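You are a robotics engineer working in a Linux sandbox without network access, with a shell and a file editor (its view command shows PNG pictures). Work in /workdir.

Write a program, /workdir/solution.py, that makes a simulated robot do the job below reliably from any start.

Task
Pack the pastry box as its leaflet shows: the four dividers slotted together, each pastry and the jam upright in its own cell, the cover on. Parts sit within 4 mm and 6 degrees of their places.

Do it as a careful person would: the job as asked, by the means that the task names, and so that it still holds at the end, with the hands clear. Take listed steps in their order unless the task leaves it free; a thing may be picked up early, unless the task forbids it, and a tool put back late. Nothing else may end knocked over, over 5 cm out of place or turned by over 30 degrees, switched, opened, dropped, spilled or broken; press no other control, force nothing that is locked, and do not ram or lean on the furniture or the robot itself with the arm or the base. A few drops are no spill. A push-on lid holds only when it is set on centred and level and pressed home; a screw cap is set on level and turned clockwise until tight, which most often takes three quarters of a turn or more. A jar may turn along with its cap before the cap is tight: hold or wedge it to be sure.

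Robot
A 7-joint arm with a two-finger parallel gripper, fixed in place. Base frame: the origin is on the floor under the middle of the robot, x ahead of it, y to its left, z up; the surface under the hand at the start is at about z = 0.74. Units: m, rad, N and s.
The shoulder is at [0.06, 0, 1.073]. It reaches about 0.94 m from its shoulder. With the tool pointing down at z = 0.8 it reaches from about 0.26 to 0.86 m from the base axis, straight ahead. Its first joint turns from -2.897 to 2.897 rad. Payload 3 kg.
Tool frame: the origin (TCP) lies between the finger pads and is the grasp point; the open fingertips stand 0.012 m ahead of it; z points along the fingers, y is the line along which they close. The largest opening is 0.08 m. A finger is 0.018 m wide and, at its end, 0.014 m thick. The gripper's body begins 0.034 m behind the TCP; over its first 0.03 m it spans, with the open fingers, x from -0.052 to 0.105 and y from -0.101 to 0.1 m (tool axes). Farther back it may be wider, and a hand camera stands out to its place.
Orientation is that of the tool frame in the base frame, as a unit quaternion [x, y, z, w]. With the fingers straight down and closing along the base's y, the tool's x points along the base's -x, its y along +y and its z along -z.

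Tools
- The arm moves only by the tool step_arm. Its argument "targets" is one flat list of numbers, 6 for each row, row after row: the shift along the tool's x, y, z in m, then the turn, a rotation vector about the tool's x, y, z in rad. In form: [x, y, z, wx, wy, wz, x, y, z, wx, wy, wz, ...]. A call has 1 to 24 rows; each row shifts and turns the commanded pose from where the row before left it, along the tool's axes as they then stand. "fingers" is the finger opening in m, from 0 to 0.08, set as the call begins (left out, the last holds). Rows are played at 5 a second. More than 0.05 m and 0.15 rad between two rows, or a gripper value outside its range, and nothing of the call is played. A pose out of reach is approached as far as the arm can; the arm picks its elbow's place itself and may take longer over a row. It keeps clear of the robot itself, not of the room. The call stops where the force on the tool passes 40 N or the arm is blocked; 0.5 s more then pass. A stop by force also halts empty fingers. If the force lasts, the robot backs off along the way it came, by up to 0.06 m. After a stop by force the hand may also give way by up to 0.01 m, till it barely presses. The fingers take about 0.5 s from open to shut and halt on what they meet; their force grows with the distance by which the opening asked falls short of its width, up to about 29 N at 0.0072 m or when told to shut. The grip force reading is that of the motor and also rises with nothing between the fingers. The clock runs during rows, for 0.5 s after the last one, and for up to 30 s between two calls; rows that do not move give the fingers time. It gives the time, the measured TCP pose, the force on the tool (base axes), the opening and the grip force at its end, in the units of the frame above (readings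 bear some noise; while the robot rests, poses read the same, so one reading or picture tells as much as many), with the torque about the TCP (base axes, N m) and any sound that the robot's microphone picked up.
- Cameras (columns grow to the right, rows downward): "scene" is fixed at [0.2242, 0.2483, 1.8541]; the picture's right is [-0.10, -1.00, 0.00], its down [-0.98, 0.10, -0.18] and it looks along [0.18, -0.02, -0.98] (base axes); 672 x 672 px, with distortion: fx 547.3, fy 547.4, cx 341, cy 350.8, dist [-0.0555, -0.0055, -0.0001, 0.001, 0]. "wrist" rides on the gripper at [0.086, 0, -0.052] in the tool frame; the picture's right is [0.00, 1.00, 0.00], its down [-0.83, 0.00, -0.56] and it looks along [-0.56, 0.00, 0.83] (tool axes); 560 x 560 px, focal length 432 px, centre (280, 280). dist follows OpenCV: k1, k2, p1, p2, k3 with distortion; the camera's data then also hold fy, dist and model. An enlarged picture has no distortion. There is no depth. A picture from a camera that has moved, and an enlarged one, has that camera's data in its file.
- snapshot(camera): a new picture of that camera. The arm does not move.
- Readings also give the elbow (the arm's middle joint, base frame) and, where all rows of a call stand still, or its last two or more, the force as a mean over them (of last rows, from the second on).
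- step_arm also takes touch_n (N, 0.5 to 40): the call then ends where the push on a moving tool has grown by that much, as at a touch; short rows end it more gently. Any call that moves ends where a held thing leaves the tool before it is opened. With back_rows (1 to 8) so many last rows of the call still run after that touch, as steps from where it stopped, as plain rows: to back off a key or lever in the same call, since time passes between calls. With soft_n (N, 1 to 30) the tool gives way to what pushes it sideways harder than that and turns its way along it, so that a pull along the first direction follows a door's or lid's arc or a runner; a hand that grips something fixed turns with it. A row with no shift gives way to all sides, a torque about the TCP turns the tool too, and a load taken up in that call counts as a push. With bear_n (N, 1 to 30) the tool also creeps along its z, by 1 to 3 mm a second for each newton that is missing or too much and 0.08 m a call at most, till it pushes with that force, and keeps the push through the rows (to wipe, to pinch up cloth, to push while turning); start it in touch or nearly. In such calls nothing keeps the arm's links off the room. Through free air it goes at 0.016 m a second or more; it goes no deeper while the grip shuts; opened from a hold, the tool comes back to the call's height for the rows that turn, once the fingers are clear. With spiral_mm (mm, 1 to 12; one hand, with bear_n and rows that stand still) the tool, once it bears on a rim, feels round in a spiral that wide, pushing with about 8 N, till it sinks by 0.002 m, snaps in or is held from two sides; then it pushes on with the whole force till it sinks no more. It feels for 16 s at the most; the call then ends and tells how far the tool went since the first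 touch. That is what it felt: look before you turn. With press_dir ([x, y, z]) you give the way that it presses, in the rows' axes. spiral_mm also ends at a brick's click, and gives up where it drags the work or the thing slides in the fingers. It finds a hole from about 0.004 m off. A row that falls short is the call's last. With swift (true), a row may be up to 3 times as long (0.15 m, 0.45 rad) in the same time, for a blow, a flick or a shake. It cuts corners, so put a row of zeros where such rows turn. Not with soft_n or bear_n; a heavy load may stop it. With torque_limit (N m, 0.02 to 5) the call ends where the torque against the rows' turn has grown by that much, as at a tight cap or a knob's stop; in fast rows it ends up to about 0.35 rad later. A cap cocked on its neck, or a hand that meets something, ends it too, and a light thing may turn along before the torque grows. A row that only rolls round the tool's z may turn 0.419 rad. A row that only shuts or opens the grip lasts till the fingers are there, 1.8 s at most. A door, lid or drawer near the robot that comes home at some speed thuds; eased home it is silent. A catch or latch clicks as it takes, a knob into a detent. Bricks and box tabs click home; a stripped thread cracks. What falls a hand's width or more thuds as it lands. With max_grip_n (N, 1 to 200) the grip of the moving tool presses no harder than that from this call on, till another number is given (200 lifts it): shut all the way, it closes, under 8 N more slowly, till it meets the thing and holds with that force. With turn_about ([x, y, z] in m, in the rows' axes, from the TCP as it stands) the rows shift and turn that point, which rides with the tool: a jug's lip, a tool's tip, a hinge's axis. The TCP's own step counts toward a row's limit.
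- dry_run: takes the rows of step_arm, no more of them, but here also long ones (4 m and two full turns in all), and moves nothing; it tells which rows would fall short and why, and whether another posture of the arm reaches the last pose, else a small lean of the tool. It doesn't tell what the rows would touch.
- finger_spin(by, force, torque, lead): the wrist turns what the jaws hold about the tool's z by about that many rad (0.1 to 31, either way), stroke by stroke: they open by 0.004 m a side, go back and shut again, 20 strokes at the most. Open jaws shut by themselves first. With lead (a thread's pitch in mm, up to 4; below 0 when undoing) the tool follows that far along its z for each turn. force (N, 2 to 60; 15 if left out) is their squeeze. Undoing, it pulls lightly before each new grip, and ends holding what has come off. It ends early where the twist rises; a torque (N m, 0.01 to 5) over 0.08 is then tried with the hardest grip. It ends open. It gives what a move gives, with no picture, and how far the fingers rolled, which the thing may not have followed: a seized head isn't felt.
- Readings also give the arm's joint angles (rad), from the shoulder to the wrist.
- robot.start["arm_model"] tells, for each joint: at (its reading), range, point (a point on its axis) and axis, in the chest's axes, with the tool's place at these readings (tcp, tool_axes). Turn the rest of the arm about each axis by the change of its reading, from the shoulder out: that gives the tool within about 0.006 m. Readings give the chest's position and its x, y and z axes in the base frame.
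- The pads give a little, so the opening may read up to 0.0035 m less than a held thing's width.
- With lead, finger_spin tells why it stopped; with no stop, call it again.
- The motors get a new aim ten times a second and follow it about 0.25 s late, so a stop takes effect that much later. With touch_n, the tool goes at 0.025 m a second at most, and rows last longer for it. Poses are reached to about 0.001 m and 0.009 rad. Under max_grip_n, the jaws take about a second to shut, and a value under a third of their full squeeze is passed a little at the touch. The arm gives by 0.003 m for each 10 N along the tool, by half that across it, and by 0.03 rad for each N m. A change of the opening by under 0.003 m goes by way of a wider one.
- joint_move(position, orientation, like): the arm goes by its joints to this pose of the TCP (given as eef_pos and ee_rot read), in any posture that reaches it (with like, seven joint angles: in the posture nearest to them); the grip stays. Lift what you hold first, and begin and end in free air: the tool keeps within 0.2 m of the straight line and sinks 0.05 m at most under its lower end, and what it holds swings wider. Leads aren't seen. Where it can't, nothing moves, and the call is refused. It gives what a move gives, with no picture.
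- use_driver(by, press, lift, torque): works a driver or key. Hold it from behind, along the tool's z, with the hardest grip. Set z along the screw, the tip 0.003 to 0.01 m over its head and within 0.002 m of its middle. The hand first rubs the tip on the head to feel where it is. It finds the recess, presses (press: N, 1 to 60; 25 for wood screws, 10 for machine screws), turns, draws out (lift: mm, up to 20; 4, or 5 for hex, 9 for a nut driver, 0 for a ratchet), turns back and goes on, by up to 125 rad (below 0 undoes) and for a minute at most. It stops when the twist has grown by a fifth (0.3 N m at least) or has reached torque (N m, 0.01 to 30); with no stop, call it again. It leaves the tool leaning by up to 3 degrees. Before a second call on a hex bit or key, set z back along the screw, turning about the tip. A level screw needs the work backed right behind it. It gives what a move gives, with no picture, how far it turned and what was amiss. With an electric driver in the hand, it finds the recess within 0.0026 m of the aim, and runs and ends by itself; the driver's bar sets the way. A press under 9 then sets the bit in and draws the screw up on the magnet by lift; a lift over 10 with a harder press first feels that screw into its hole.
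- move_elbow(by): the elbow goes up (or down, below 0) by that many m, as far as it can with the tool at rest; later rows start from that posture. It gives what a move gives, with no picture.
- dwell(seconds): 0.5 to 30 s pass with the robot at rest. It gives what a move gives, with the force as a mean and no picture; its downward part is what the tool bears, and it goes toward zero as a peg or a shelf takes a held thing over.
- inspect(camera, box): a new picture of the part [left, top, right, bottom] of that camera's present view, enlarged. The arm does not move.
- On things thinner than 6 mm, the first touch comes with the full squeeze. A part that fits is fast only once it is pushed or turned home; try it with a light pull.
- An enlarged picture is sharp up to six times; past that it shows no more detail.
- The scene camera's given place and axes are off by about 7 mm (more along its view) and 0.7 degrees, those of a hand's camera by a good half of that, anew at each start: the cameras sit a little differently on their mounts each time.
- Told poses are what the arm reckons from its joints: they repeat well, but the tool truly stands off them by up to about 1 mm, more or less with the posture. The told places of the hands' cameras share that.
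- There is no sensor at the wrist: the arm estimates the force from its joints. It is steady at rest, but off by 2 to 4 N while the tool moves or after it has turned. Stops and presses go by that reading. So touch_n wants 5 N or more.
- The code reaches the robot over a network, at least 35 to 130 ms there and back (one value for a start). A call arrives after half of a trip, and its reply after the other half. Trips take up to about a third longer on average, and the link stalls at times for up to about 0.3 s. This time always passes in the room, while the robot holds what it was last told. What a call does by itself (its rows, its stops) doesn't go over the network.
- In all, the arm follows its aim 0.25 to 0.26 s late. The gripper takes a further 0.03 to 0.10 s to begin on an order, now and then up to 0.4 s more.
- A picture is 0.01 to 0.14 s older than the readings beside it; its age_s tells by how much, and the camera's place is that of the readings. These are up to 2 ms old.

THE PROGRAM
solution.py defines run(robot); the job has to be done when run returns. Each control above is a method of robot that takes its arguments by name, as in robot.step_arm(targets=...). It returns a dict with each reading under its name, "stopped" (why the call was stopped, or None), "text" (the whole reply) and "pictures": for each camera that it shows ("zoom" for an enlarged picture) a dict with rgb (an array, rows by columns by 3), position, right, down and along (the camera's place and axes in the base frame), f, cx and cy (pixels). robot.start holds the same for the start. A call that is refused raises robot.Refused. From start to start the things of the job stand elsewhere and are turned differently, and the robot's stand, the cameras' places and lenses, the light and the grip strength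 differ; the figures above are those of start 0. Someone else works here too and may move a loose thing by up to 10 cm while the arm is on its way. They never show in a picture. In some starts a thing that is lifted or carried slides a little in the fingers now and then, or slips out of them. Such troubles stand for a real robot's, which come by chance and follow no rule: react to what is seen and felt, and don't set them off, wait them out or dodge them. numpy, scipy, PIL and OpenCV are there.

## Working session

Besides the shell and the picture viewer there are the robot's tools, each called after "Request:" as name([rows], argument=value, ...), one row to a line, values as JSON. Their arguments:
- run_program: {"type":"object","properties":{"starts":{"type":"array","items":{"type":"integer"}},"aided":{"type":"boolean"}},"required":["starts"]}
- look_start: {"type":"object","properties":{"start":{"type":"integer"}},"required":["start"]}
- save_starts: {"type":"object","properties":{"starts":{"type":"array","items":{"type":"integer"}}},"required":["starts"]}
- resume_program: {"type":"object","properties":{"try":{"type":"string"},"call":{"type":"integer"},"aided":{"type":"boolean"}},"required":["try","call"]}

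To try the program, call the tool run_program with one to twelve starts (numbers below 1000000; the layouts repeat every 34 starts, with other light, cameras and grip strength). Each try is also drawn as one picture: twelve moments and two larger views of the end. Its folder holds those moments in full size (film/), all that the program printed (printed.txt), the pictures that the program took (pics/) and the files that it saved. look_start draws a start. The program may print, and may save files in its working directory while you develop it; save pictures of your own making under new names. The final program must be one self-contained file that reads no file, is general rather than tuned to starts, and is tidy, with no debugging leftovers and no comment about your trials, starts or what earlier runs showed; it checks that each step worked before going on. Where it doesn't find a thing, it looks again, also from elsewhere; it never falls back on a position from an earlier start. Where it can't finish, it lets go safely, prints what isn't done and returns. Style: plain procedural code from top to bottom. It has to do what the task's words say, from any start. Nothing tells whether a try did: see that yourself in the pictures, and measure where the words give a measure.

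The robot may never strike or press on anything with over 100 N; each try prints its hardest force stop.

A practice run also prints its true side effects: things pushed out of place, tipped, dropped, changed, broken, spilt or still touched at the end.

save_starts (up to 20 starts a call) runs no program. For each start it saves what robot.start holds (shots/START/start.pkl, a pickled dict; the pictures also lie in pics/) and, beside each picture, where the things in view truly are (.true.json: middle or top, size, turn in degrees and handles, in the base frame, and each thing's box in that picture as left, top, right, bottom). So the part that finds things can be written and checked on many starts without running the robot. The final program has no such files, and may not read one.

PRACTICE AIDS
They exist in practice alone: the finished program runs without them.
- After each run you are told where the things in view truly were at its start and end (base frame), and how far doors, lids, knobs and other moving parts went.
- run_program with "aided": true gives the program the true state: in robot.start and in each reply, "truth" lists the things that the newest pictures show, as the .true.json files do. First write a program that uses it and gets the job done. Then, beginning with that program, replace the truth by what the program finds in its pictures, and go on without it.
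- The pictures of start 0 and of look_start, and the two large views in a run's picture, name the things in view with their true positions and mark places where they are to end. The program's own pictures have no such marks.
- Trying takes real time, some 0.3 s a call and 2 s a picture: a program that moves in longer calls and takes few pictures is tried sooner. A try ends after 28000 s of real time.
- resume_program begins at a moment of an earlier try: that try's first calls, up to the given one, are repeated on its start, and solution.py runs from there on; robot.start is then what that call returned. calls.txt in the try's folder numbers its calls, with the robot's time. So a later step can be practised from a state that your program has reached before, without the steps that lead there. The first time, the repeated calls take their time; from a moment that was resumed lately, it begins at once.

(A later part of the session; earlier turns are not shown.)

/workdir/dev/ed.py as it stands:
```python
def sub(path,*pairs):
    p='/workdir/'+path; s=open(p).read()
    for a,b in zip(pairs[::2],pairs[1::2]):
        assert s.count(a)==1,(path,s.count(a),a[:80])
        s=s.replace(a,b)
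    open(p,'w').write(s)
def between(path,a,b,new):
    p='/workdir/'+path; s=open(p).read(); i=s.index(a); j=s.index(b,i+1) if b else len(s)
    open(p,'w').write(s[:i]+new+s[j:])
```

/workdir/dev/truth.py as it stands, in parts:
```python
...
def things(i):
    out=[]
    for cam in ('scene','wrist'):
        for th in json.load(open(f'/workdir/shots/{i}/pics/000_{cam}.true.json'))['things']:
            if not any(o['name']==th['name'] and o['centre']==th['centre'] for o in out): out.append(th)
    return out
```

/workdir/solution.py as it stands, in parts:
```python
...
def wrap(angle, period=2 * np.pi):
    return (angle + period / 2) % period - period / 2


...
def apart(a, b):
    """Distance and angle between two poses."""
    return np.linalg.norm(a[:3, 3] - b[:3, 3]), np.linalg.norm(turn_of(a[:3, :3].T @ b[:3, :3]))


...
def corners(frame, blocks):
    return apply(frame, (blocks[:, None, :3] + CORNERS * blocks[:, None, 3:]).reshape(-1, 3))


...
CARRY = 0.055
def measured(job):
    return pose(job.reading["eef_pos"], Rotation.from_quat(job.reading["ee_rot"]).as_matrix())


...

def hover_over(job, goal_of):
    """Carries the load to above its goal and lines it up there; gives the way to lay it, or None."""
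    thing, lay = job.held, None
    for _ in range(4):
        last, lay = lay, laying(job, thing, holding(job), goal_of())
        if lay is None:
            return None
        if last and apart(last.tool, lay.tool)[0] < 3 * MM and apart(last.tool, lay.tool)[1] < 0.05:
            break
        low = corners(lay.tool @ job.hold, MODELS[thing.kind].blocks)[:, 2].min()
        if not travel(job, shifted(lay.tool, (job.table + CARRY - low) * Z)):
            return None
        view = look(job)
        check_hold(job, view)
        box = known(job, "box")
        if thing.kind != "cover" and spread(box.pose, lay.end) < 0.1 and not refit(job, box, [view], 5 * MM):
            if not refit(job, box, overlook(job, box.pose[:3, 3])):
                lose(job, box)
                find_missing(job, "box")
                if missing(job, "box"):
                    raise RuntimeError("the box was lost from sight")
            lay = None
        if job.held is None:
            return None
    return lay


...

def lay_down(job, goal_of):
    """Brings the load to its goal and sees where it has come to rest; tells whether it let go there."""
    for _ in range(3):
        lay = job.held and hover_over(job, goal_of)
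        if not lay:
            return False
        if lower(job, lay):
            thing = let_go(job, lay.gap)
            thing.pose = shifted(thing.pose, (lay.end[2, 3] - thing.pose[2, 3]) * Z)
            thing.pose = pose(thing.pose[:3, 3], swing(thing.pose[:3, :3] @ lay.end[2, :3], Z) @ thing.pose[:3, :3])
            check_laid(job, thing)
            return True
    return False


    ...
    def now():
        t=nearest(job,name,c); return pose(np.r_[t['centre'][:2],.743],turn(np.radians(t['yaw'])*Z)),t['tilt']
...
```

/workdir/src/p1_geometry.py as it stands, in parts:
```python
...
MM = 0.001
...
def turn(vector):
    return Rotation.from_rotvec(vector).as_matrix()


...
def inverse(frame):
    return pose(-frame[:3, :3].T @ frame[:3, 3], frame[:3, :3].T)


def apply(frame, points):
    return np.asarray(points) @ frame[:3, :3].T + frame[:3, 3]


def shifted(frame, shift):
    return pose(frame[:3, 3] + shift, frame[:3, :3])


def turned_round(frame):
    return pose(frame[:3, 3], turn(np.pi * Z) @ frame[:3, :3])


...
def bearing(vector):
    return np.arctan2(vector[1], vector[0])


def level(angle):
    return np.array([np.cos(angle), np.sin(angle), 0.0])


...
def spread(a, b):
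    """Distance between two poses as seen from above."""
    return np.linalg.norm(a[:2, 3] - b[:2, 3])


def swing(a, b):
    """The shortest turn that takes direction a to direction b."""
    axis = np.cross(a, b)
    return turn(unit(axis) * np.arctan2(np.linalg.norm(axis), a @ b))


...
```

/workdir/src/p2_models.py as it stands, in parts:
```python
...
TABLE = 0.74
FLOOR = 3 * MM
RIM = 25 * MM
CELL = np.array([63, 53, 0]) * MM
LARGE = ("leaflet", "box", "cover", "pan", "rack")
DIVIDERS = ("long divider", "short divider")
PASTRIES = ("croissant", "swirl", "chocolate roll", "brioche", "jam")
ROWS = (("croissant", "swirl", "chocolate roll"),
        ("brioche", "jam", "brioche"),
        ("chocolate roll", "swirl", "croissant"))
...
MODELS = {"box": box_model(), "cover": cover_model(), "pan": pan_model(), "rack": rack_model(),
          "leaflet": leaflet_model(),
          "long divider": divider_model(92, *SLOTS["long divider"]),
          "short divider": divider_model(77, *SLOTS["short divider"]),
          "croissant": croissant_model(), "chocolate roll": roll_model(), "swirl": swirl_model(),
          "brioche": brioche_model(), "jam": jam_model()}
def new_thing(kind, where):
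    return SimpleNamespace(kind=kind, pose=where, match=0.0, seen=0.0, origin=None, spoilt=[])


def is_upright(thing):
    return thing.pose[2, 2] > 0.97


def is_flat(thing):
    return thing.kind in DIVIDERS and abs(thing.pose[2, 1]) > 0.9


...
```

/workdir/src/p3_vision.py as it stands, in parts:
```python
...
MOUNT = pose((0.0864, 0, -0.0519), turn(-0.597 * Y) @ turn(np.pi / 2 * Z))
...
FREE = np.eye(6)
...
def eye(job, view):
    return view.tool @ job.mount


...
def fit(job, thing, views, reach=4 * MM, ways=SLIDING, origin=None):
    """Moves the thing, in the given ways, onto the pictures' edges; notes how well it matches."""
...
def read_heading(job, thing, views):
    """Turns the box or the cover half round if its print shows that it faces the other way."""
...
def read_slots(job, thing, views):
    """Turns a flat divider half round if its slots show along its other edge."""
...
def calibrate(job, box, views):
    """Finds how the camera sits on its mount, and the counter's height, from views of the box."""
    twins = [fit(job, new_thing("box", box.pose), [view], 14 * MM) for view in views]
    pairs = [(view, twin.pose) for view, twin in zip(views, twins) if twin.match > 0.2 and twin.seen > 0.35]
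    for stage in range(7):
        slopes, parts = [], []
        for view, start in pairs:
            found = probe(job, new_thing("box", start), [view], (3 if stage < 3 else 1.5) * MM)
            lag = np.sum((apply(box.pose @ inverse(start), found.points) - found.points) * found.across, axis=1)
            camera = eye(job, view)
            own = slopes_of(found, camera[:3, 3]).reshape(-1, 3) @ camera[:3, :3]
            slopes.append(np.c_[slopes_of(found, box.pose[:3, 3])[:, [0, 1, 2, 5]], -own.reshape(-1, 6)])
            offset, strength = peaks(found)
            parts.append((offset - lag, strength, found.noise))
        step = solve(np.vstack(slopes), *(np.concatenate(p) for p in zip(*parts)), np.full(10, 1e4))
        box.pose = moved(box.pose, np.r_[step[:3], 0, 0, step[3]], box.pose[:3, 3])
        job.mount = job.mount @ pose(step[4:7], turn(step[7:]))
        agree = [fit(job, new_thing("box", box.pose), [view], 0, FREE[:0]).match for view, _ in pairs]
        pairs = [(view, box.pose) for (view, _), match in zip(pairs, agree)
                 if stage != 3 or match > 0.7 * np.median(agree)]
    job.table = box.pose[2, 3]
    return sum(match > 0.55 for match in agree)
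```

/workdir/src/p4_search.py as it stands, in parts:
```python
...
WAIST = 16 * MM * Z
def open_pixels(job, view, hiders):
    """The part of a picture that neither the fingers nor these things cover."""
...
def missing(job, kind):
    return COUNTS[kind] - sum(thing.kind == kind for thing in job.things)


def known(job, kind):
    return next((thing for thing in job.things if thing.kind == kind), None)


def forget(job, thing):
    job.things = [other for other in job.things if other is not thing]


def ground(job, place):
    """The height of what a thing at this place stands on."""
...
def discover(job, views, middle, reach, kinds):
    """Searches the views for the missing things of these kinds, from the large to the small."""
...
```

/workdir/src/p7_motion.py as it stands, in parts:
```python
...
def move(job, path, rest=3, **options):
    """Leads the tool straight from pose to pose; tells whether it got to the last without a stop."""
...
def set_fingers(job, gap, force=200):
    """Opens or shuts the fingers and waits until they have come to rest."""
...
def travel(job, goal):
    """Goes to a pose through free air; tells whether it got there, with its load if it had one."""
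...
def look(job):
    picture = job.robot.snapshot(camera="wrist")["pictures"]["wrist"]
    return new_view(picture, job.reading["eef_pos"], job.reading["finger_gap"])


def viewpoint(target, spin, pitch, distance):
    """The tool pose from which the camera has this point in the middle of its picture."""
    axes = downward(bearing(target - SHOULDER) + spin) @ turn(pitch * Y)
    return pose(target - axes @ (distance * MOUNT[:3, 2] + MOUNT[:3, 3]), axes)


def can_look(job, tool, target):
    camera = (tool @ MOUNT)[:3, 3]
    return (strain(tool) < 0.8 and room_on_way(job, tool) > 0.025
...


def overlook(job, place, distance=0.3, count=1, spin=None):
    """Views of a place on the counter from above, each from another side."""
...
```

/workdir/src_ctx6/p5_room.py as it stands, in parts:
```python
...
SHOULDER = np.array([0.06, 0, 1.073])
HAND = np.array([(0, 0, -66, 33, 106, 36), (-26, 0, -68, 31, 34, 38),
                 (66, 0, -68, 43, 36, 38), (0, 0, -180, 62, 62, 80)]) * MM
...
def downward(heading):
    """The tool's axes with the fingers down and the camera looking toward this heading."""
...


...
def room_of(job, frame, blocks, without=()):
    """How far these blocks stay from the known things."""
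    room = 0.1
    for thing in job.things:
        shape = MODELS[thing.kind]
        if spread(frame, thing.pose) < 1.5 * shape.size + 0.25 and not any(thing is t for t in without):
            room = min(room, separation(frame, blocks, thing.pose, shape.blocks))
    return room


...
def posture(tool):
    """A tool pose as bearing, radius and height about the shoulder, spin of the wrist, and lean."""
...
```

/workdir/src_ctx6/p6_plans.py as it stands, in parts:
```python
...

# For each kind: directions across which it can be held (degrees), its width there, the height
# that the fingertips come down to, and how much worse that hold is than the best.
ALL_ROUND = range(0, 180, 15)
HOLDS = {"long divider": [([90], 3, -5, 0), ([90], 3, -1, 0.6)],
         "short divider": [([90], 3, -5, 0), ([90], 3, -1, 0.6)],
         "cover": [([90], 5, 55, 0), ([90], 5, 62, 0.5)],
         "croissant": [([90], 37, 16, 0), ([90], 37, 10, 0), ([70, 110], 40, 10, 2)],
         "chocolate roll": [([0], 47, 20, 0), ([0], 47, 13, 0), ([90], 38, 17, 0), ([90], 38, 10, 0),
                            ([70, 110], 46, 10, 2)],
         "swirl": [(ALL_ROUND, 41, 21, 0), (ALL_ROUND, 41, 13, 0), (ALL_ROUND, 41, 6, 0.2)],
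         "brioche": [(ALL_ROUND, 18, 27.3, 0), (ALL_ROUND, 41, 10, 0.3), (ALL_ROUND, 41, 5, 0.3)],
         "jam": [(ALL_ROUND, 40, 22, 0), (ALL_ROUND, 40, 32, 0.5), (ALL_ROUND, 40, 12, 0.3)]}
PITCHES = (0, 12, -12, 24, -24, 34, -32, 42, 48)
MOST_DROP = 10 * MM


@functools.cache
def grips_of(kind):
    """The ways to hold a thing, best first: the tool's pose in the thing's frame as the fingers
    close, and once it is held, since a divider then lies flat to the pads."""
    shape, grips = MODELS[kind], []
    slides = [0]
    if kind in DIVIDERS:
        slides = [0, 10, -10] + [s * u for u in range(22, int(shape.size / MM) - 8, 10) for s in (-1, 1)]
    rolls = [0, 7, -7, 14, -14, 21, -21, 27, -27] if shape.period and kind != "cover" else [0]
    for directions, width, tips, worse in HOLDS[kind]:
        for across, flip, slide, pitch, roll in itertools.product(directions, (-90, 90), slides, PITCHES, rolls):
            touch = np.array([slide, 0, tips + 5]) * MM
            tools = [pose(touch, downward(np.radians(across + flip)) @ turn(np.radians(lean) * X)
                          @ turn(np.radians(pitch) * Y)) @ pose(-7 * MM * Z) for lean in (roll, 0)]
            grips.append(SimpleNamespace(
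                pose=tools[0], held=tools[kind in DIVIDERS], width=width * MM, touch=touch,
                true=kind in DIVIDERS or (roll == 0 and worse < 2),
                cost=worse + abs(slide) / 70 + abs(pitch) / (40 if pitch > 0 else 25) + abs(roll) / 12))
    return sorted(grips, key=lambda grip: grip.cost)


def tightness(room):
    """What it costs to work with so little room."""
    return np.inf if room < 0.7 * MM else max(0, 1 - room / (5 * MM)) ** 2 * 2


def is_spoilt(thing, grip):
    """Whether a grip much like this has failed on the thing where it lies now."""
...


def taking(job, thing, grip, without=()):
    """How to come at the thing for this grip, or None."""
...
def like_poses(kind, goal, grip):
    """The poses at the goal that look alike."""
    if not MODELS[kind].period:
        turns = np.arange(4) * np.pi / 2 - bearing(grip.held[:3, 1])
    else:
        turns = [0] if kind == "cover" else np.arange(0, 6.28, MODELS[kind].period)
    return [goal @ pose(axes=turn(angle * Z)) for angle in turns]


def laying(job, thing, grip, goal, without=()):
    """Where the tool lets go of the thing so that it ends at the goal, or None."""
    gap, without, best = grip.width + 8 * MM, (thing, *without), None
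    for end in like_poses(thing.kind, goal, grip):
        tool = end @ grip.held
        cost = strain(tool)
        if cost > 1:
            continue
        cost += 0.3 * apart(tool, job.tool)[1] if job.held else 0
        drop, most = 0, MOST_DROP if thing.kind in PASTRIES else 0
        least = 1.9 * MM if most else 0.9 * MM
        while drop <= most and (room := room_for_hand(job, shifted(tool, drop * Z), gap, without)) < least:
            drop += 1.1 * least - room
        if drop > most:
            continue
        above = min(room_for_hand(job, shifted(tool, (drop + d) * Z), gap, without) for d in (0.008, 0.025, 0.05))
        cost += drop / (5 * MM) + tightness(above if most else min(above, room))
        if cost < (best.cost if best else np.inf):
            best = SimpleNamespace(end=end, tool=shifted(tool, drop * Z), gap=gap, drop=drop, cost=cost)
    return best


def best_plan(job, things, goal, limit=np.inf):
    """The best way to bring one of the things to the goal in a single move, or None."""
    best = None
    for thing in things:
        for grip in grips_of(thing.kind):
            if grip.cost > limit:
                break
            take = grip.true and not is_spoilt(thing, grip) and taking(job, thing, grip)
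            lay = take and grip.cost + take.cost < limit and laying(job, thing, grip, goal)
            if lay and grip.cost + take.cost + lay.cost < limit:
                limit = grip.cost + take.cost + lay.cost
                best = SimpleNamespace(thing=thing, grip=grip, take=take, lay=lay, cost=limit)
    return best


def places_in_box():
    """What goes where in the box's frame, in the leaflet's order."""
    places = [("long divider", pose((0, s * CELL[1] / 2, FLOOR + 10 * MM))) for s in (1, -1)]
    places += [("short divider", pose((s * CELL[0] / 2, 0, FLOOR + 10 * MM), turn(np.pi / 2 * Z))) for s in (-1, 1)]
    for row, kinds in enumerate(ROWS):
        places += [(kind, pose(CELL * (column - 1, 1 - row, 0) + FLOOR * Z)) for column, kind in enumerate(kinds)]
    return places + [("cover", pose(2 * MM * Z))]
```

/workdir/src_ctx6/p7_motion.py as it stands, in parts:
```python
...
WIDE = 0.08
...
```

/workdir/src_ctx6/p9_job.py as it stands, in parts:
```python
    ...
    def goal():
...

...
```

View /workdir/view/a.png

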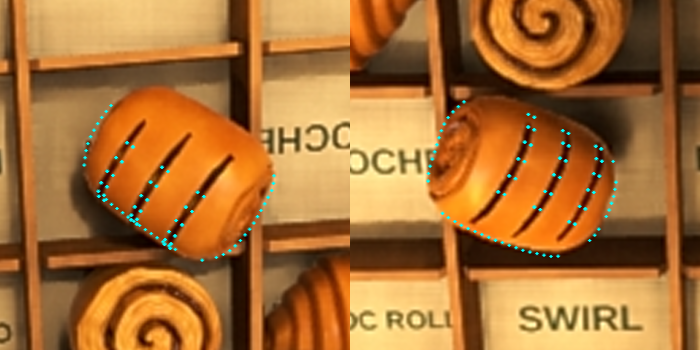

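```bash
cd /workdir && cat > /tmp/e3.py <<'EOF'
exec(open('/workdir/dev/ed.py').read())
between('src/p6_plans.py','# For each kind: directions','def tightness','''# For each kind: directions across which it can be held (degrees), its width there, the height
# that the fingertips come down to, and how much worse that hold is than the best. From ROUGH on,
# the thing may shift as the fingers close, so that such a hold serves only to set it aside.
ALL_ROUND = range(0, 180, 15)
ROUGH = 2
HOLDS = {"long divider": [([90], 3, -5, 0), ([90], 3, -1, 0.6)],
         "short divider": [([90], 3, -5, 0), ([90], 3, -1, 0.6)],
         "cover": [([90], 5, 55, 0), ([90], 5, 62, 0.5)],
         "croissant": [([90], 37, 16, 0), ([90], 37, 10, 0), ([70, 110], 39, 14.5, 2), ([60, 120], 41, 14, 2.2),
                       ([60, 120, 45, 135], 44, 7, 2.4), ([30, 150], 50, 5, 3), ([15, 165, 0], 55, 4.5, 3.4)],
         "chocolate roll": [([0], 47, 20, 0), ([0], 47, 13, 0), ([90], 38, 17, 0), ([90], 38, 10, 0),
                            ([70, 110], 46, 10, 2), ([25, 45, 135, 155], 51, 15, 2.2)],
         "swirl": [(ALL_ROUND, 41, 21, 0), (ALL_ROUND, 41, 13, 0), (ALL_ROUND, 41, 6, 0.2)],
         "brioche": [(ALL_ROUND, 18, 27.3, 0), (ALL_ROUND, 41, 10, 0.3), (ALL_ROUND, 41, 5, 0.3)],
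         "jam": [(ALL_ROUND, 40, 22, 0), (ALL_ROUND, 40, 32, 0.5), (ALL_ROUND, 40, 12, 0.3)]}

# Where a pastry that has fallen over can be held: directions, its width there, the height above its foot.
GIRTHS = {"croissant": [([90, 65, 115], 38, 12)],
          "chocolate roll": [([0], 47, 13), ([90], 38, 12), ([45, 135], 51, 13)],
          "swirl": [(ALL_ROUND, 41, 15)],
          "brioche": [(ALL_ROUND, 41, 13), (ALL_ROUND, 18, 31)],
          "jam": [(ALL_ROUND, 40, 20)]}
PITCHES = (0, 12, -12, 24, -24, 34, -32, 42, 48)


def slides_along(kind):
    far = range(22, int(MODELS[kind].size / MM) - 8, 10)
    return [0, 10, -10] + [s * u for u in far for s in (-1, 1)] if kind in DIVIDERS else [0]


@functools.cache
def upright_grips(kind):
    """The tool's pose in the thing's frame as the fingers close, and once it is held, since a
    divider then lies flat to the pads."""
    grips = []
    rolls = [0, 7, -7, 14, -14, 21, -21, 27, -27] if MODELS[kind].period and kind != "cover" else [0]
    for directions, width, tips, worse in HOLDS[kind]:
        for across, flip, slide, pitch, roll in itertools.product(directions, (-90, 90), slides_along(kind),
                                                                  PITCHES, rolls):
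            tools = [pose(np.array([slide, 0, tips + 5]) * MM, downward(np.radians(across + flip))
                          @ turn(np.radians(lean) * X) @ turn(np.radians(pitch) * Y)) @ pose(-7 * MM * Z)
                     for lean in (roll, 0)]
            grips.append(SimpleNamespace(
                pose=tools[0], held=tools[kind in DIVIDERS], width=width * MM,
                true=kind in DIVIDERS or (roll == 0 and worse < ROUGH),
                cost=worse + abs(slide) / 70 + abs(pitch) / (40 if pitch > 0 else 25) + abs(roll) / 12))
    return grips


def flat_grips(thing):
    """Pinches of a flat divider by its edges, with the fingertips just above what it lies on."""
    grips = []
    for slide, flip in itertools.product(slides_along(thing.kind), (0, np.pi)):
        tool = inverse(thing.pose) @ pose(apply(thing.pose, slide * MM * X) + 12.5 * MM * Z,
                                          downward(bearing(thing.pose[:3, 0]) + flip))
        if abs(slide) < 45:
            grips.append(SimpleNamespace(pose=tool, held=tool, width=20 * MM, true=False, cost=abs(slide) / 70))
    return grips


def tumbled_grips(thing):
    """Grips round the girth of a pastry that has fallen over; the best come at it from its own top."""
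    grips = []
    for directions, width, height in GIRTHS[thing.kind]:
        for across, flip, pitch, depth, aside in itertools.product(directions, (-1, 1), PITCHES, (8, 2, -3), (0, 7, -7)):
            line = flip * thing.pose[:3, :3] @ level(np.radians(across))
            axes = swing(level(bearing(line)), line) @ downward(bearing(line) - np.pi / 2) @ turn(np.radians(pitch) * Y)
            tool = pose(height * MM * Z, thing.pose[:3, :3].T @ axes) @ pose(np.array([aside, 0, depth - 12]) * MM)
            if abs(line[2]) < 0.5:
                grips.append(SimpleNamespace(
                    pose=tool, held=tool, width=width * MM, true=False,
                    cost=2 * np.arccos(np.clip(-tool[2, 2], -1, 1)) + 3 * abs(line[2]) + abs(pitch) / 60
                    + (8 - depth) ** 2 / 60 + abs(aside) / 14))
    return grips


def grips_of(thing):
    """The ways to hold a thing as it lies, best first."""
    if is_flat(thing):
        grips = flat_grips(thing)
    elif thing.kind in PASTRIES and not is_upright(thing):
        grips = tumbled_grips(thing)
    else:
        grips = upright_grips(thing.kind)
    return sorted(grips, key=lambda grip: grip.cost)


''')
sub('src/p6_plans.py',
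'''    if not MODELS[kind].period:
        turns = np.arange(4) * np.pi / 2 - bearing(grip.held[:3, 1])
    else:
        turns = [0] if kind == "cover" else np.arange(0, 6.28, MODELS[kind].period)
''','''    if kind == "cover" or goal[2, 2] < 0.99:
        turns = [0]
    elif MODELS[kind].period:
        turns = np.arange(0, 6.28, MODELS[kind].period)
    else:
        turns = np.arange(4) * np.pi / 2 - bearing(grip.held[:3, 1])
''',
'''MOST_DROP if thing.kind in PASTRIES else 0''','''10 * MM if thing.kind in PASTRIES else 0''',
'''for grip in grips_of(thing.kind):''','''for grip in grips_of(thing):''',
'''best = SimpleNamespace(thing=thing, grip=grip, take=take, lay=lay, cost=limit)
    return best
''','''best = SimpleNamespace(thing=thing, grip=grip, take=take, spot=None, cost=limit)
    return best


def takings(job, thing, without=()):
    """The few best ways to take a thing, whatever comes after."""
    plans = []
    for grip in grips_of(thing):
        take = None if is_spoilt(thing, grip) else taking(job, thing, grip, without)
        if take:
            plans.append(SimpleNamespace(thing=thing, grip=grip, take=take, cost=grip.cost + take.cost))
        if len(plans) > 30:
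            break
    return sorted(plans, key=lambda plan: plan.cost)[:4]


def free_spots(job, thing):
    """Places on the counter, among the known things and well within reach, with the most room first."""
    hull = cv2.convexHull(np.float32([other.pose[:2, 3] for other in job.things]))
    pad, spots = np.array([(0, 0, 20, 22, 22, 20)]) * MM, []
    for side, radius in itertools.product(job.side + np.arange(-1.2, 1.2, 0.05), np.arange(0.38, 0.75, 0.03)):
        spot = SHOULDER * (1, 1, 0) + radius * level(side)
        if cv2.pointPolygonTest(hull, tuple(spot[:2]), True) > -0.01:
            spot = pose(spot + ground(job, spot) * Z)
            room = room_of(job, spot, pad, [thing])
            if room > 8 * MM and spot[2, 3] < job.table + 1.5 * MM:
                spots.append((0.1 * spread(spot, thing.pose) - min(room, MODELS[thing.kind].size + 0.015), spot))
    return [spot for _, spot in sorted(spots, key=lambda spot: spot[0])[:12]]


def tipped(kind, grip, tilt):
    """A thing's pose on level ground, tipped by so much toward where this grip would have the tool upright."""
    hinge = grip.held[:3, 1]
    axes = turn(tilt * hinge * (-1 if np.cross(grip.held[:3, 2], -Z) @ hinge < 0 else 1))
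    if not tilt:
        return MODELS[kind].rests[0]
    points = np.vstack([points for points, _ in MODELS[kind].lumps])
    return pose(np.r_[-(axes @ WAIST)[:2], -(points @ axes[2]).min()], axes)


def parking(job, thing, grip, goal, tilt=0):
    """A free place where the thing can be laid from this grip, and from where it can go to the goal."""
    start, spoilt, rest, found = thing.pose, thing.spoilt, tipped(thing.kind, grip, tilt), None
    for spot, angle in itertools.product(free_spots(job, thing), np.arange(0, 6.28, np.pi / 6)):
        end = spot @ pose(axes=turn((bearing(start[:3, 0]) + angle) * Z)) @ rest
        thing.pose, thing.spoilt = end, []
        lay = room_of(job, end, MODELS[thing.kind].blocks, [thing]) > 8 * MM and laying(job, thing, grip, end)
        if lay and lay.cost < 2 + tilt and (goal is None or tilt or best_plan(job, [thing], goal, limit=2.5)):
            found = end
            break
    thing.pose, thing.spoilt = start, spoilt
    return found


def leaning_spot(job, thing, grip):
    """Where a flat divider is let go so that it leans on the ends of the rack's rails, top edge up."""
    rack, up = known(job, "rack"), np.sign(thing.pose[2, 1]) * Z
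    for side in (-1, 1) if rack else ():
        end = rack.pose @ pose(np.array([0, side * 64.3, 10.5]) * MM, np.c_[np.cross(up, -side * Y), up, -side * Y])
        if room_of(job, shifted(end, -9 * MM * Z), MODELS[thing.kind].blocks, [thing, rack]) > 4 * MM:
            if laying(job, thing, grip, end):
                return end
    return None


def setting_aside(job, thing, goal):
    """A plan that sets the thing down elsewhere, as upright as can be, or None."""
    plans = takings(job, thing)
    for tilt, plan in itertools.product([0] if is_upright(thing) or is_flat(thing) else TILTS, plans):
        if is_flat(thing):
            plan.spot = leaning_spot(job, thing, plan.grip)
        else:
            plan.spot = parking(job, thing, plan.grip, goal, tilt)
        if plan.spot is not None:
            return plan
    return None


def side_step(job, things, goal, movable):
    """A plan that sets one of the things down where it can be gripped better, or clears a neighbour away."""
    for thing in things:
        if plan := setting_aside(job, thing, goal):
            return plan
    for thing in things:
        for other in sorted(movable, key=lambda other: spread(other.pose, thing.pose)):
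            if other is not thing and spread(other.pose, thing.pose) < 0.12 and takings(job, thing, [other]):
                if plan := setting_aside(job, other, None):
                    return plan
    return None
''',
'''PITCHES = (0, 12, -12, 24, -24, 34, -32, 42, 48)
''','''PITCHES = (0, 12, -12, 24, -24, 34, -32, 42, 48)
TILTS = np.radians([0, 15, 30, 60, 90, 110])
''')
EOF
python /tmp/e3.py
cat > src/p8_scene.py <<'EOF'
# ---------------------------------------------------------------- keeping track of the things

def survey_counter(job, width=1.0):
    """Views of the counter from high above; each survey looks from other places than the last."""
    shift, radius, distance = ((0, 0.62, 0.52), (0.25, 0.55, 0.45), (0.1, 0.7, 0.45))[job.surveys % 3]
    job.surveys += 1
    sides = job.side + np.arange(-width - shift, width + 0.3, 0.5)
    set_fingers(job, WIDE)
    views = []
    for side in sides[::-1] if posture(job.tool)[0] > job.side else sides:
        spot = SHOULDER * (1, 1, 0) + radius * level(side) + job.table * Z
        if abs(side) < 2.3 and travel(job, viewpoint(spot, 3.1, 0.65, distance)):
            views.append(look(job))
    return views


def look_round_box(job, box):
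    """Views of the box from all sides and at several slants."""
    views, target = [], box.pose[:3, 3] + 0.01 * Z
    for spin, pitch, distance in ((3, 0, 0.3), (3, 0.45, 0.26), (2.2, 0.1, 0.21), (1.5, 0.3, 0.32),
                                  (0.3, -0.1, 0.3), (0, 0.5, 0.26), (-0.6, 0.1, 0.21), (-1.3, 0, 0.3)):
        tool = viewpoint(target, spin, pitch, distance)
        if can_look(job, tool, target) and travel(job, tool):
            views.append(look(job))
    return views


def get_bearings(job):
    """Finds the box, calibrates the camera on it, and then finds all the other things."""
    move(job, [shifted(job.tool, (job.table + 0.4 - job.tool[2, 3]) * Z)])
    for width in (1.0, 1.0, 1.5, 2.0):
        views = survey_counter(job, width)
        middle = SHOULDER + 0.5 / width * level(job.side)
        job.things, job.neutral = [], np.median([view.usual[1] for view in views])
        discover(job, views, middle, 0.7 * width ** 0.5, ("leaflet", "box", "cover"))
        box = known(job, "box")
        if box is None or (missing(job, "leaflet") and width < 2):
            continue
        close = look_round_box(job, box)
        job.things = [box]
        if calibrate(job, box, close + views) >= 5:
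            job.doubt = MM
            read_heading(job, box, close)
            discover(job, views, middle, 0.7 * width ** 0.5, LARGE + PASTRIES)
            return
        job.mount, job.table = MOUNT, TABLE
    job.things = []
    raise RuntimeError("the box was not found")


def contents(job):
    """The things that are in or on the box."""
    box = known(job, "box")
    return [thing for thing in job.things if box and thing is not box and thing is not job.held
            and np.all(np.abs(apply(inverse(box.pose), thing.pose[:3, 3])[:2]) < INSIDE)]


def in_box(job, thing):
    return any(thing is other for other in contents(job))


def lose(job, thing):
    """Notes that a thing is no longer where it was; the box takes along what it holds."""
    if thing.kind == "box":
        job.riders = contents(job)
        for rider in job.riders:
            forget(job, rider)
    forget(job, thing)
    job.lost.append(thing)


def refit(job, thing, views, reach=4 * MM):
    """Fits a known thing anew. True if it is seen there, False if it is gone, None if that can't be told."""
    before, riders = thing.pose, contents(job) if thing.kind == "box" else []
    fit(job, thing, views, reach)
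    if thing.match < 0.5 or thing.seen < 0.08:
        thing.pose = before
        return False if thing.seen > 0.5 and thing.match < 0.4 else None
    for rider in riders:
        rider.pose = thing.pose @ inverse(before) @ rider.pose
    return True


def refresh(job, views, around, reach=0.2):
    """Fits the loose things near a place anew, and loses those that are gone."""
    loose = [thing for thing in job.things
             if thing is not job.held and thing.kind != "leaflet" and not in_box(job, thing)]
    for thing in sorted(loose, key=lambda thing: -MODELS[thing.kind].size):
        if spread(thing.pose, around) < reach + MODELS[thing.kind].size and refit(job, thing, views) is False:
            lose(job, thing)


def check_contents(job, views):
    """Fits the pastries in the box anew, and loses those that are not where they were laid."""
    for thing in contents(job):
        if thing.kind in PASTRIES and refit(job, thing, views, 6 * MM) is False:
            lose(job, thing)


def take_stock(job, views, middle, reach, kinds):
    """Adds what the views show of the missing things, the box first."""
    if missing(job, "box"):
        discover(job, views, middle, reach, ["box"])
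        box, old = known(job, "box"), next(thing for thing in job.lost if thing.kind == "box")
        if box is None:
            return
        if box.pose[:3, 0] @ old.pose[:3, 0] < 0:
            box.pose = turned_round(box.pose)
        for rider in job.riders:
            rider.pose = box.pose @ inverse(old.pose) @ rider.pose
        job.things += job.riders
    discover(job, views, middle, reach, list(kinds) + [thing.kind for thing in job.lost])
    job.lost = [thing for thing in job.lost if missing(job, thing.kind)]


def search_at(job, place, kinds):
    """Looks for the missing things of these kinds around a place."""
    views, rack = overlook(job, place, 0.34, 2), known(job, "rack")
    refresh(job, views, pose(place))
    check_contents(job, views)
    if set(kinds) & set(DIVIDERS) and rack and spread(rack.pose, pose(place)) < 0.08:
        forget(job, rack)
        discover(job, views, place, 0.2, ["rack"])
        job.things += [rack] * missing(job, "rack")
    take_stock(job, views, place, 0.25, kinds)


def find_missing(job, kind):
    """Looks where things were last seen, then at the rack or in the box, then all over the counter."""
    def wanted():
        return [other for other in ("box", kind) if missing(job, other)] + [thing.kind for thing in job.lost]

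    if not job.held:
        set_fingers(job, WIDE)
    for thing in list(job.lost):
        if missing(job, thing.kind):
            search_at(job, thing.pose[:3, 3], [thing.kind])
    if kind in DIVIDERS and missing(job, kind) and known(job, "rack"):
        search_at(job, known(job, "rack").pose[:3, 3], DIVIDERS)
    if wanted() and not job.held:
        if job.lost and known(job, "box"):
            search_at(job, known(job, "box").pose[:3, 3], wanted())
        if wanted():
            take_stock(job, survey_counter(job), SHOULDER + 0.5 * level(job.side), 0.7, wanted())
    job.lost = [thing for thing in job.lost if thing.kind in ("box", kind)]
EOF
python - <<'EOF'
exec(open('/workdir/dev/ed.py').read())
sub('src/p2_models.py','RIM = 25 * MM\n','INSIDE = np.array([93, 78]) * MM\n')
EOF
grep -n "RIM\b" src/*.py
```

```text
(no output)
```

```bash
cd /workdir && grep -h "refit check_laid True \(cro\|cho\|swi\|bri\|jam\)" runs/01[2-5]*/debug.txt | grep -o " m0\.[0-9]*" | sort | uniq -c | awk '{printf "%s:%s ",$2,$1}'; echo
cat > src/p9_job.py <<'EOF'
# ---------------------------------------------------------------- taking and laying

HOVER = 0.07
GENTLE = 6
IN_PADS = np.eye(6)[[0, 2, 4]]


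def holding(job):
    """The grip that the fingers really have on their load."""
    return SimpleNamespace(held=inverse(job.hold), width=job.gap)


def in_pads(kind, hold):
    """Where a thing sits in the tool's frame once the pads have closed on it."""
    if kind in PASTRIES:
        return hold
    face = np.eye(3)[np.argmax(np.abs(hold[1, :3]))]
    normal = hold[:3, :3] @ face
    return pose(axes=swing(normal, np.sign(normal[1]) * Y)) @ hold @ pose(-(normal @ hold[:3, 3]) * face)


def raised(job, tool):
    """The pose straight above this one in which the hand carries its load."""
    parts = corners(tool @ job.hold, MODELS[job.held.kind].blocks), corners(tool, HAND)
    return shifted(tool, (job.table + CARRY - np.vstack(parts)[:, 2].min()) * Z)


def feel_down(job, tool):
    """Goes to a pose until something is touched; a stop that was for no touch does not come twice."""
    for _ in range(2):
        move(job, [tool], touch_n=GENTLE)
        if apart(job.tool, tool)[0] < 3 * MM:
            return True
    return False


def approach(job, plan, views):
    """Comes to hover over the planned grip, looking at the thing until its place is sure."""
    thing, grip, take = plan.thing, plan.grip, plan.take
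    for _ in range(3):
        aim = thing.pose
        if not travel(job, shifted(aim @ grip.pose, HOVER * take.way)):
            return None
        views = views + [look(job)]
        there = refit(job, thing, views[-1:], 6 * MM)
        if there is False or (there is None and not refit(job, thing, views, 6 * MM)):
            lose(job, thing)
            return None
        if thing.kind in DIVIDERS:
            refit(job, thing, views, 2 * MM)
        for other in job.things:
            if other.kind in ("pan", "cover") and other is not thing and spread(other.pose, aim) < 0.25:
                refit(job, other, views, 2 * MM)
        take = taking(job, thing, grip)
        far, angle = apart(aim, thing.pose)
        if take is None or (far < 3 * MM and angle < 0.1):
            break
    return take


def take_hold(job, thing, width, true):
    """Shuts the fingers on the thing and lifts it; tells whether they hold it."""
    set_fingers(job, 0, GENTLE if thing.kind in PASTRIES else 2 * GENTLE if is_flat(thing) else 200)
    less, more = (2, 1) if thing.kind not in PASTRIES else (5, 5) if true else (12, 8)
    if not width - less * MM < job.gap < width + more * MM:
        return False
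    job.gripped, planned = look(job), thing.pose
    if thing.kind in PASTRIES:
        refit(job, thing, [job.gripped], (6 if true else 12) * MM)
        if true and apart(planned, thing.pose)[1] < 0.1:
            thing.pose = pose(thing.pose[:3, 3], between(planned, thing.pose, 0.5)[:3, :3])
    job.held, job.hold = thing, in_pads(thing.kind, inverse(measured(job)) @ thing.pose)
    move(job, [raised(job, job.tool)], 1)
    return True


def pick_up(job, plan, views):
    """Takes the thing as planned; tells whether the fingers hold it."""
    thing, grip = plan.thing, plan.grip
    take = approach(job, plan, views)
    if take is None:
        return False
    if is_upright(thing) and thing not in contents(job):
        thing.origin = thing.pose
    tool = thing.pose @ grip.pose
    move(job, [shifted(tool, HOVER * take.way)], 0, fingers=float(take.gap))
    set_fingers(job, take.gap)
    if feel_down(job, tool):
        if is_flat(thing):
            move(job, [shifted(tool, -3.5 * MM * Z)])
        if take_hold(job, thing, grip.width, grip.true):
            return job.held is not None
        set_fingers(job, take.gap)
    thing.spoilt.append(tool)
    move(job, [shifted(job.tool, HOVER * take.way)])
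    return False


def has_slid(job, view):
    """Whether the load's picture has moved since the fingers closed on it."""
    load = open_pixels(job, view, []) > open_pixels(job, view, [job.held])
    details = []
    for maps in (job.gripped.maps, view.maps):
        steep = np.minimum(np.abs(cv2.Sobel(cv2.GaussianBlur(maps, (0, 0), 1.2), cv2.CV_32F, 0, 1)).sum(2), 0.6)
        details.append(steep - cv2.GaussianBlur(steep, (0, 0), 5))
    alike = [np.corrcoef(details[0][load], np.roll(details[1], rows, 0)[load])[0, 1] for rows in range(-30, 31)]
    return abs(np.argmax(alike) - 30) > 1 or max(alike) < 0.25


def check_hold(job, view):
    """Sees whether the load has slid between the pads, and notes where it sits now."""
    thing, tool = job.held, measured(job)
    before = thing.pose
    still = fit(job, thing, [view], 0, FREE[:0]).match
    if thing.seen > 0.1 and has_slid(job, view):
        fit(job, thing, [view], 8 * MM, IN_PADS @ np.kron(np.eye(2), tool[:3, :3].T), tool[:3, 3])
        if thing.match > max(0.5, still + 0.1):
            job.hold, job.gripped = inverse(tool) @ thing.pose, view
        else:
            thing.pose = before


def check_box(job, view):
    """Fits the box anew, or finds it again; tells whether this view was enough."""
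    box = known(job, "box")
    if refit(job, box, [view], 5 * MM):
        return True
    if not refit(job, box, overlook(job, box.pose[:3, 3])):
        lose(job, box)
        find_missing(job, "box")
    return False


def hover_over(job, goal_of):
    """Carries the load to above its goal and lines it up there; gives the way to lay it, or None."""
    thing, lay = job.held, None
    for _ in range(5):
        goal = goal_of() if job.held else None
        last, lay = lay, goal is not None and laying(job, thing, holding(job), goal)
        if not lay:
            break
        if last and apart(last.tool, lay.tool)[0] < 3 * MM and apart(last.tool, lay.tool)[1] < 0.05:
            return lay
        if not travel(job, raised(job, lay.tool)):
            break
        view, box = look(job), known(job, "box")
        check_hold(job, view)
        if box and thing.kind != "cover" and spread(box.pose, lay.end) < 0.1 and not check_box(job, view):
            lay = None
    return None


def lower(job, lay):
    """Lowers the load onto its seat, feeling about for slots; tells whether it got there."""
    soft, box = job.held.kind in PASTRIES, known(job, "box")
    slack = 15 * MM if soft and not (box and spread(box.pose, lay.end) < 0.1) else 6 * MM
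    move(job, [shifted(lay.tool, (job.tool[2, 3] - lay.tool[2, 3]) * Z)], 1)
    for along, across in [(0, 0)] if soft else [(0, 0), (1, 0), (-1, 0), (0, 1), (0, -1), (2, 0), (-2, 0)]:
        tool = shifted(lay.tool, lay.end[:3, :3] @ (along, across, 0) * 1.2 * MM)
        if along or across:
            move(job, [shifted(job.tool, 5 * MM * Z), shifted(tool, (job.tool[2, 3] + 5 * MM - tool[2, 3]) * Z)], 1)
        move(job, [shifted(tool, (0 if soft else -1.5 * MM) * Z)], touch_n=GENTLE)
        short = job.tool[2, 3] - tool[2, 3]
        if job.held and short < slack:
            if not soft:
                move(job, [shifted(job.tool, -short * Z)], 1)
            return job.held is not None
        if job.held is None or short > 32 * MM:
            break
    move(job, [shifted(job.tool, 0.04 * Z)])
    return False


def let_go(job, gap):
    """Opens the fingers and rises clear of what they held."""
    thing, job.held = job.held, None
    set_fingers(job, gap)
    move(job, [shifted(job.tool, HOVER * Z)])
    return thing


def check_laid(job, thing):
    """Sees where a thing has come to rest, and loses it if it does not stand as it was laid."""
    for close in (True, False) if thing.kind in PASTRIES else (False,):
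        if not close:
            set_fingers(job, WIDE)
        views = [look(job)] if close else overlook(job, thing.pose[:3, 3], 0.28)
        if thing in contents(job) and thing.kind != "cover":
            refit(job, known(job, "box"), views, 3 * MM)
        if refit(job, thing, views, 7 * MM) and thing.match > (0.62 if thing.kind in PASTRIES else 0.5):
            return
    lose(job, thing)


def lay_down(job, goal_of):
    """Brings the load to its goal and sees where it has come to rest; tells whether it let go there."""
    for _ in range(3):
        lay = hover_over(job, goal_of)
        if lay is None:
            break
        if lower(job, lay):
            thing = let_go(job, lay.gap)
            thing.pose = pose(np.r_[thing.pose[:2, 3], lay.end[2, 3]],
                              swing(thing.pose[:3, :3] @ lay.end[2, :3], Z) @ thing.pose[:3, :3])
            check_laid(job, thing)
            return True
    return False


def stand_up(job, spot):
    """Drops a flat divider against the rack's rails, tips it upright between the fingers and lifts it."""
    thing, lay = job.held, hover_over(job, lambda: spot)
    if lay is None:
        return
    feel_down(job, lay.tool)
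    if job.held is None:
        return
    job.held = None
    set_fingers(job, 26 * MM)
    foot = np.r_[spot[:2, 3], job.table] + 0.8 * MM * spot[:3, 2]
    thing.pose = pose(foot + 10 * MM * Z, swing(spot[:3, 2], Z) @ spot[:3, :3])
    low, deep, high = (pose(foot + (12 + tips) * MM * Z, lay.tool[:3, :3]) for tips in (1.5, 5, 14))
    move(job, [shifted(job.tool, 5 * MM * Z), high], fingers=36 * MM)
    feel_down(job, deep)
    move(job, [low])
    set_fingers(job, 0, GENTLE)
    set_fingers(job, 0)
    move(job, [high])
    move(job, [deep], touch_n=GENTLE)
    set_fingers(job, 7 * MM)
    if not (feel_down(job, deep) and take_hold(job, thing, 3 * MM, True)):
        let_go(job, 26 * MM)
        lose(job, thing)


def set_down_here(job):
    """Lowers the load until it touches something, and lets go of it."""
    lowest = corners(job.held.pose, MODELS[job.held.kind].blocks)[:, 2].min()
    move(job, [shifted(job.tool, (job.table - lowest) * Z)], touch_n=GENTLE)
    if job.held:
        lose(job, let_go(job, job.gap + 8 * MM))


def put_away(job):
    """Sets the load down on a free place, or back where it came from."""
    thing = job.held
    if thing.kind not in PASTRIES and thing.origin is not None:
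        lay_down(job, lambda: thing.origin)
    for tilt in TILTS if thing.kind in PASTRIES else [0]:
        if job.held and (spot := parking(job, thing, holding(job), None, tilt)) is not None:
            lay_down(job, lambda: spot)
    if job.held:
        set_down_here(job)


# ---------------------------------------------------------------- the job

def places_in_box():
    """What goes where in the box's frame, in the leaflet's order."""
    places = [("long divider", pose((0, s * CELL[1] / 2, FLOOR + 10 * MM))) for s in (1, -1)]
    places += [("short divider", pose((s * CELL[0] / 2, 0, FLOOR + 10 * MM), turn(np.pi / 2 * Z))) for s in (-1, 1)]
    for row, kinds in enumerate(ROWS):
        places += [(kind, pose(CELL * (column - 1, 1 - row, 0) + FLOOR * Z)) for column, kind in enumerate(kinds)]
    return [SimpleNamespace(kind=kind, pose=where, tries=0, mends=0)
            for kind, where in places + [("cover", pose(2 * MM * Z))]]


def goal_of(job, place):
    return known(job, "box").pose @ place.pose if known(job, "box") else None


def occupant(job, place):
    """The thing of the right kind that stands in or close to this place, if there is one."""
    return next((thing for thing in contents(job) if thing.kind == place.kind and is_upright(thing)
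                 and apart(thing.pose, goal_of(job, place))[0] < 15 * MM), None)


def misfit(job, place):
    """How far a place's occupant is off, as a share of the 4 mm and 6 degrees that are allowed."""
    thing = occupant(job, place)
    if thing is None:
        return np.inf
    local, period = inverse(goal_of(job, place)) @ thing.pose, MODELS[thing.kind].period
    twist = abs(wrap(bearing(local[:3, 0]), period)) if period else 0
    angle = np.hypot(twist, np.arccos(np.clip(local[2, 2], -1, 1)))
    return max(np.linalg.norm(local[:3, 3]) / (4 * MM), angle / np.radians(6))


def next_place(job):
    """The first place that is empty or worth mending; the more mends have failed, the more is let pass."""
    return next((place for place in job.places if misfit(job, place) > (0.75, 1, 1, 1, 99)[min(place.mends, 4)]), None)


def next_move(job, place):
    """A plan toward filling a place. What has fallen into the box comes first."""
    packed, there = [occupant(job, other) for other in job.places], occupant(job, place)
    loose = [thing for thing in job.things if thing.kind in PASTRIES + DIVIDERS and thing not in packed]
    strays = [thing for thing in loose if thing in contents(job)]
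    own = [there] if there else [thing for thing in job.things if thing.kind == place.kind and thing not in packed]
    if strays:
        own = [thing for thing in own if thing in strays]
        loose += [thing for thing in packed if thing and thing.kind in PASTRIES]
    return (best_plan(job, own, goal_of(job, place))
            or side_step(job, own or strays, goal_of(job, place) if own else None, loose))


def fill(job, place):
    """One move toward filling a place in the box."""
    place.mends += occupant(job, place) is not None
    plan, lost = next_move(job, place), len(job.lost)
    if plan is None:
        for thing in job.things:
            thing.spoilt = []
        return
    set_fingers(job, WIDE)
    views = overlook(job, plan.thing.pose[:3, 3], spin=posture(plan.thing.pose @ plan.grip.pose)[3])
    refresh(job, views, plan.thing.pose)
    if is_flat(plan.thing):
        read_slots(job, plan.thing, views)
    plan = next_move(job, place) if len(job.lost) == lost else None
    if plan is None:
        return
    thing, spot, tumbled = plan.thing, plan.spot, not is_upright(plan.thing)
    if pick_up(job, plan, views) and is_flat(thing):
        stand_up(job, spot)
        spot, tumbled = None, False
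    if job.held:
        lay_down(job, lambda: goal_of(job, place) if spot is None else spot)
        if job.held:
            put_away(job)
        if tumbled and thing in job.things:
            lose(job, thing)


def look_over_box(job):
    """Makes sure of the box and of all the pastries in it before they are covered."""
    box = known(job, "box")
    set_fingers(job, WIDE)
    views = overlook(job, box.pose[:3, 3], 0.3, 2)
    if refit(job, box, views, 5 * MM):
        check_contents(job, views)
    else:
        lose(job, box)


def run(robot):
    scene = robot.start["pictures"]["scene"]
    aim = scene["position"] + np.array(scene["along"]) * (TABLE - scene["position"][2]) / scene["along"][2]
    job = SimpleNamespace(robot=robot, reading=robot.start, gap=robot.start["finger_gap"],
                          held=None, hold=None, gripped=None, things=[], lost=[], riders=[], places=places_in_box(),
                          side=bearing(aim - SHOULDER), surveys=0, mount=MOUNT, doubt=4 * MM, table=TABLE, neutral=0.0)
    job.tool = measured(job)
    try:
        get_bearings(job)
        while place := next_place(job):
            place.tries += 1
            if place.tries > 12:
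                raise RuntimeError(f"the {place.kind} did not get into its place")
            if job.lost or missing(job, place.kind):
                find_missing(job, place.kind)
            if place.kind == "cover" and known(job, "box") and not occupant(job, place):
                look_over_box(job)
            if known(job, "box") and next_place(job) is place:
                fill(job, place)
    except (RuntimeError, ValueError, robot.Refused) as trouble:
        print("Stopped:", trouble)
        if job.held:
            set_down_here(job)
    undone = [place.kind for place in job.places if misfit(job, place) > 1]
    print("Not in place: " + ", ".join(undone) if undone else "The box is packed.")
EOF
cat > /tmp/e4.py <<'EOF'
exec(open('/workdir/dev/ed.py').read())
between('src/p6_plans.py','\n\ndef places_in_box',None,'')
sub('src/p2_models.py','''    return SimpleNamespace(kind=kind, pose=where,''','''    """The tag, which comes first, makes two things equal only if they are the same."""
    return SimpleNamespace(tag=object(), kind=kind, pose=where,''')
sub('src/p4_search.py','''def forget(job, thing):
    job.things = [other for other in job.things if other is not thing]


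''','')
sub('src/p5_room.py','not any(thing is t for t in without)','thing not in without')
sub('src/p8_scene.py','''def in_box(job, thing):
    return any(thing is other for other in contents(job))


''','','''        for rider in job.riders:
            forget(job, rider)
    forget(job, thing)
''','''        job.things = [other for other in job.things if other not in job.riders]
    job.things.remove(thing)
''','not in_box(job, thing)]','thing not in contents(job)]','forget(job, rack)','job.things.remove(rack)',
'''    job.lost = [thing for thing in job.lost if thing.kind in ("box", kind)]
''','''    job.things += [thing for thing in job.lost if thing.kind in ("pan", "rack")]
    job.lost = [thing for thing in job.lost if missing(job, thing.kind)]
''')
sub('src/p3_vision.py','''    for stage in range(7):
''','''    if len(pairs) < 5:
        return 0
    for stage in range(7):
''')
sub('src/p9_job.py','def hover_over(job, goal_of)','def hover_over(job, aim)','goal = goal_of() if','goal = aim() if','def lay_down(job, goal_of)','def lay_down(job, aim)','lay = hover_over(job, goal_of)','lay = hover_over(job, aim)')
EOF
python /tmp/e4.py; python -m pyflakes --version; python dev/build.py && python -m pyflakes solution.py
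```

```text
m0.63:1 m0.64:1 m0.68:1 m0.70:2 m0.71:3 m0.72:3 m0.73:6 m0.74:3 m0.75:7 m0.76:6 m0.77:7 m0.78:9 m0.79:5 m0.80:3 m0.81:8 m0.82:4 m0.83:5 m0.84:7 m0.85:2 m0.86:2 m0.87:1 
1870 lines
python3.13: No module named pyflakes
python3.13: No module named pyflakes
```

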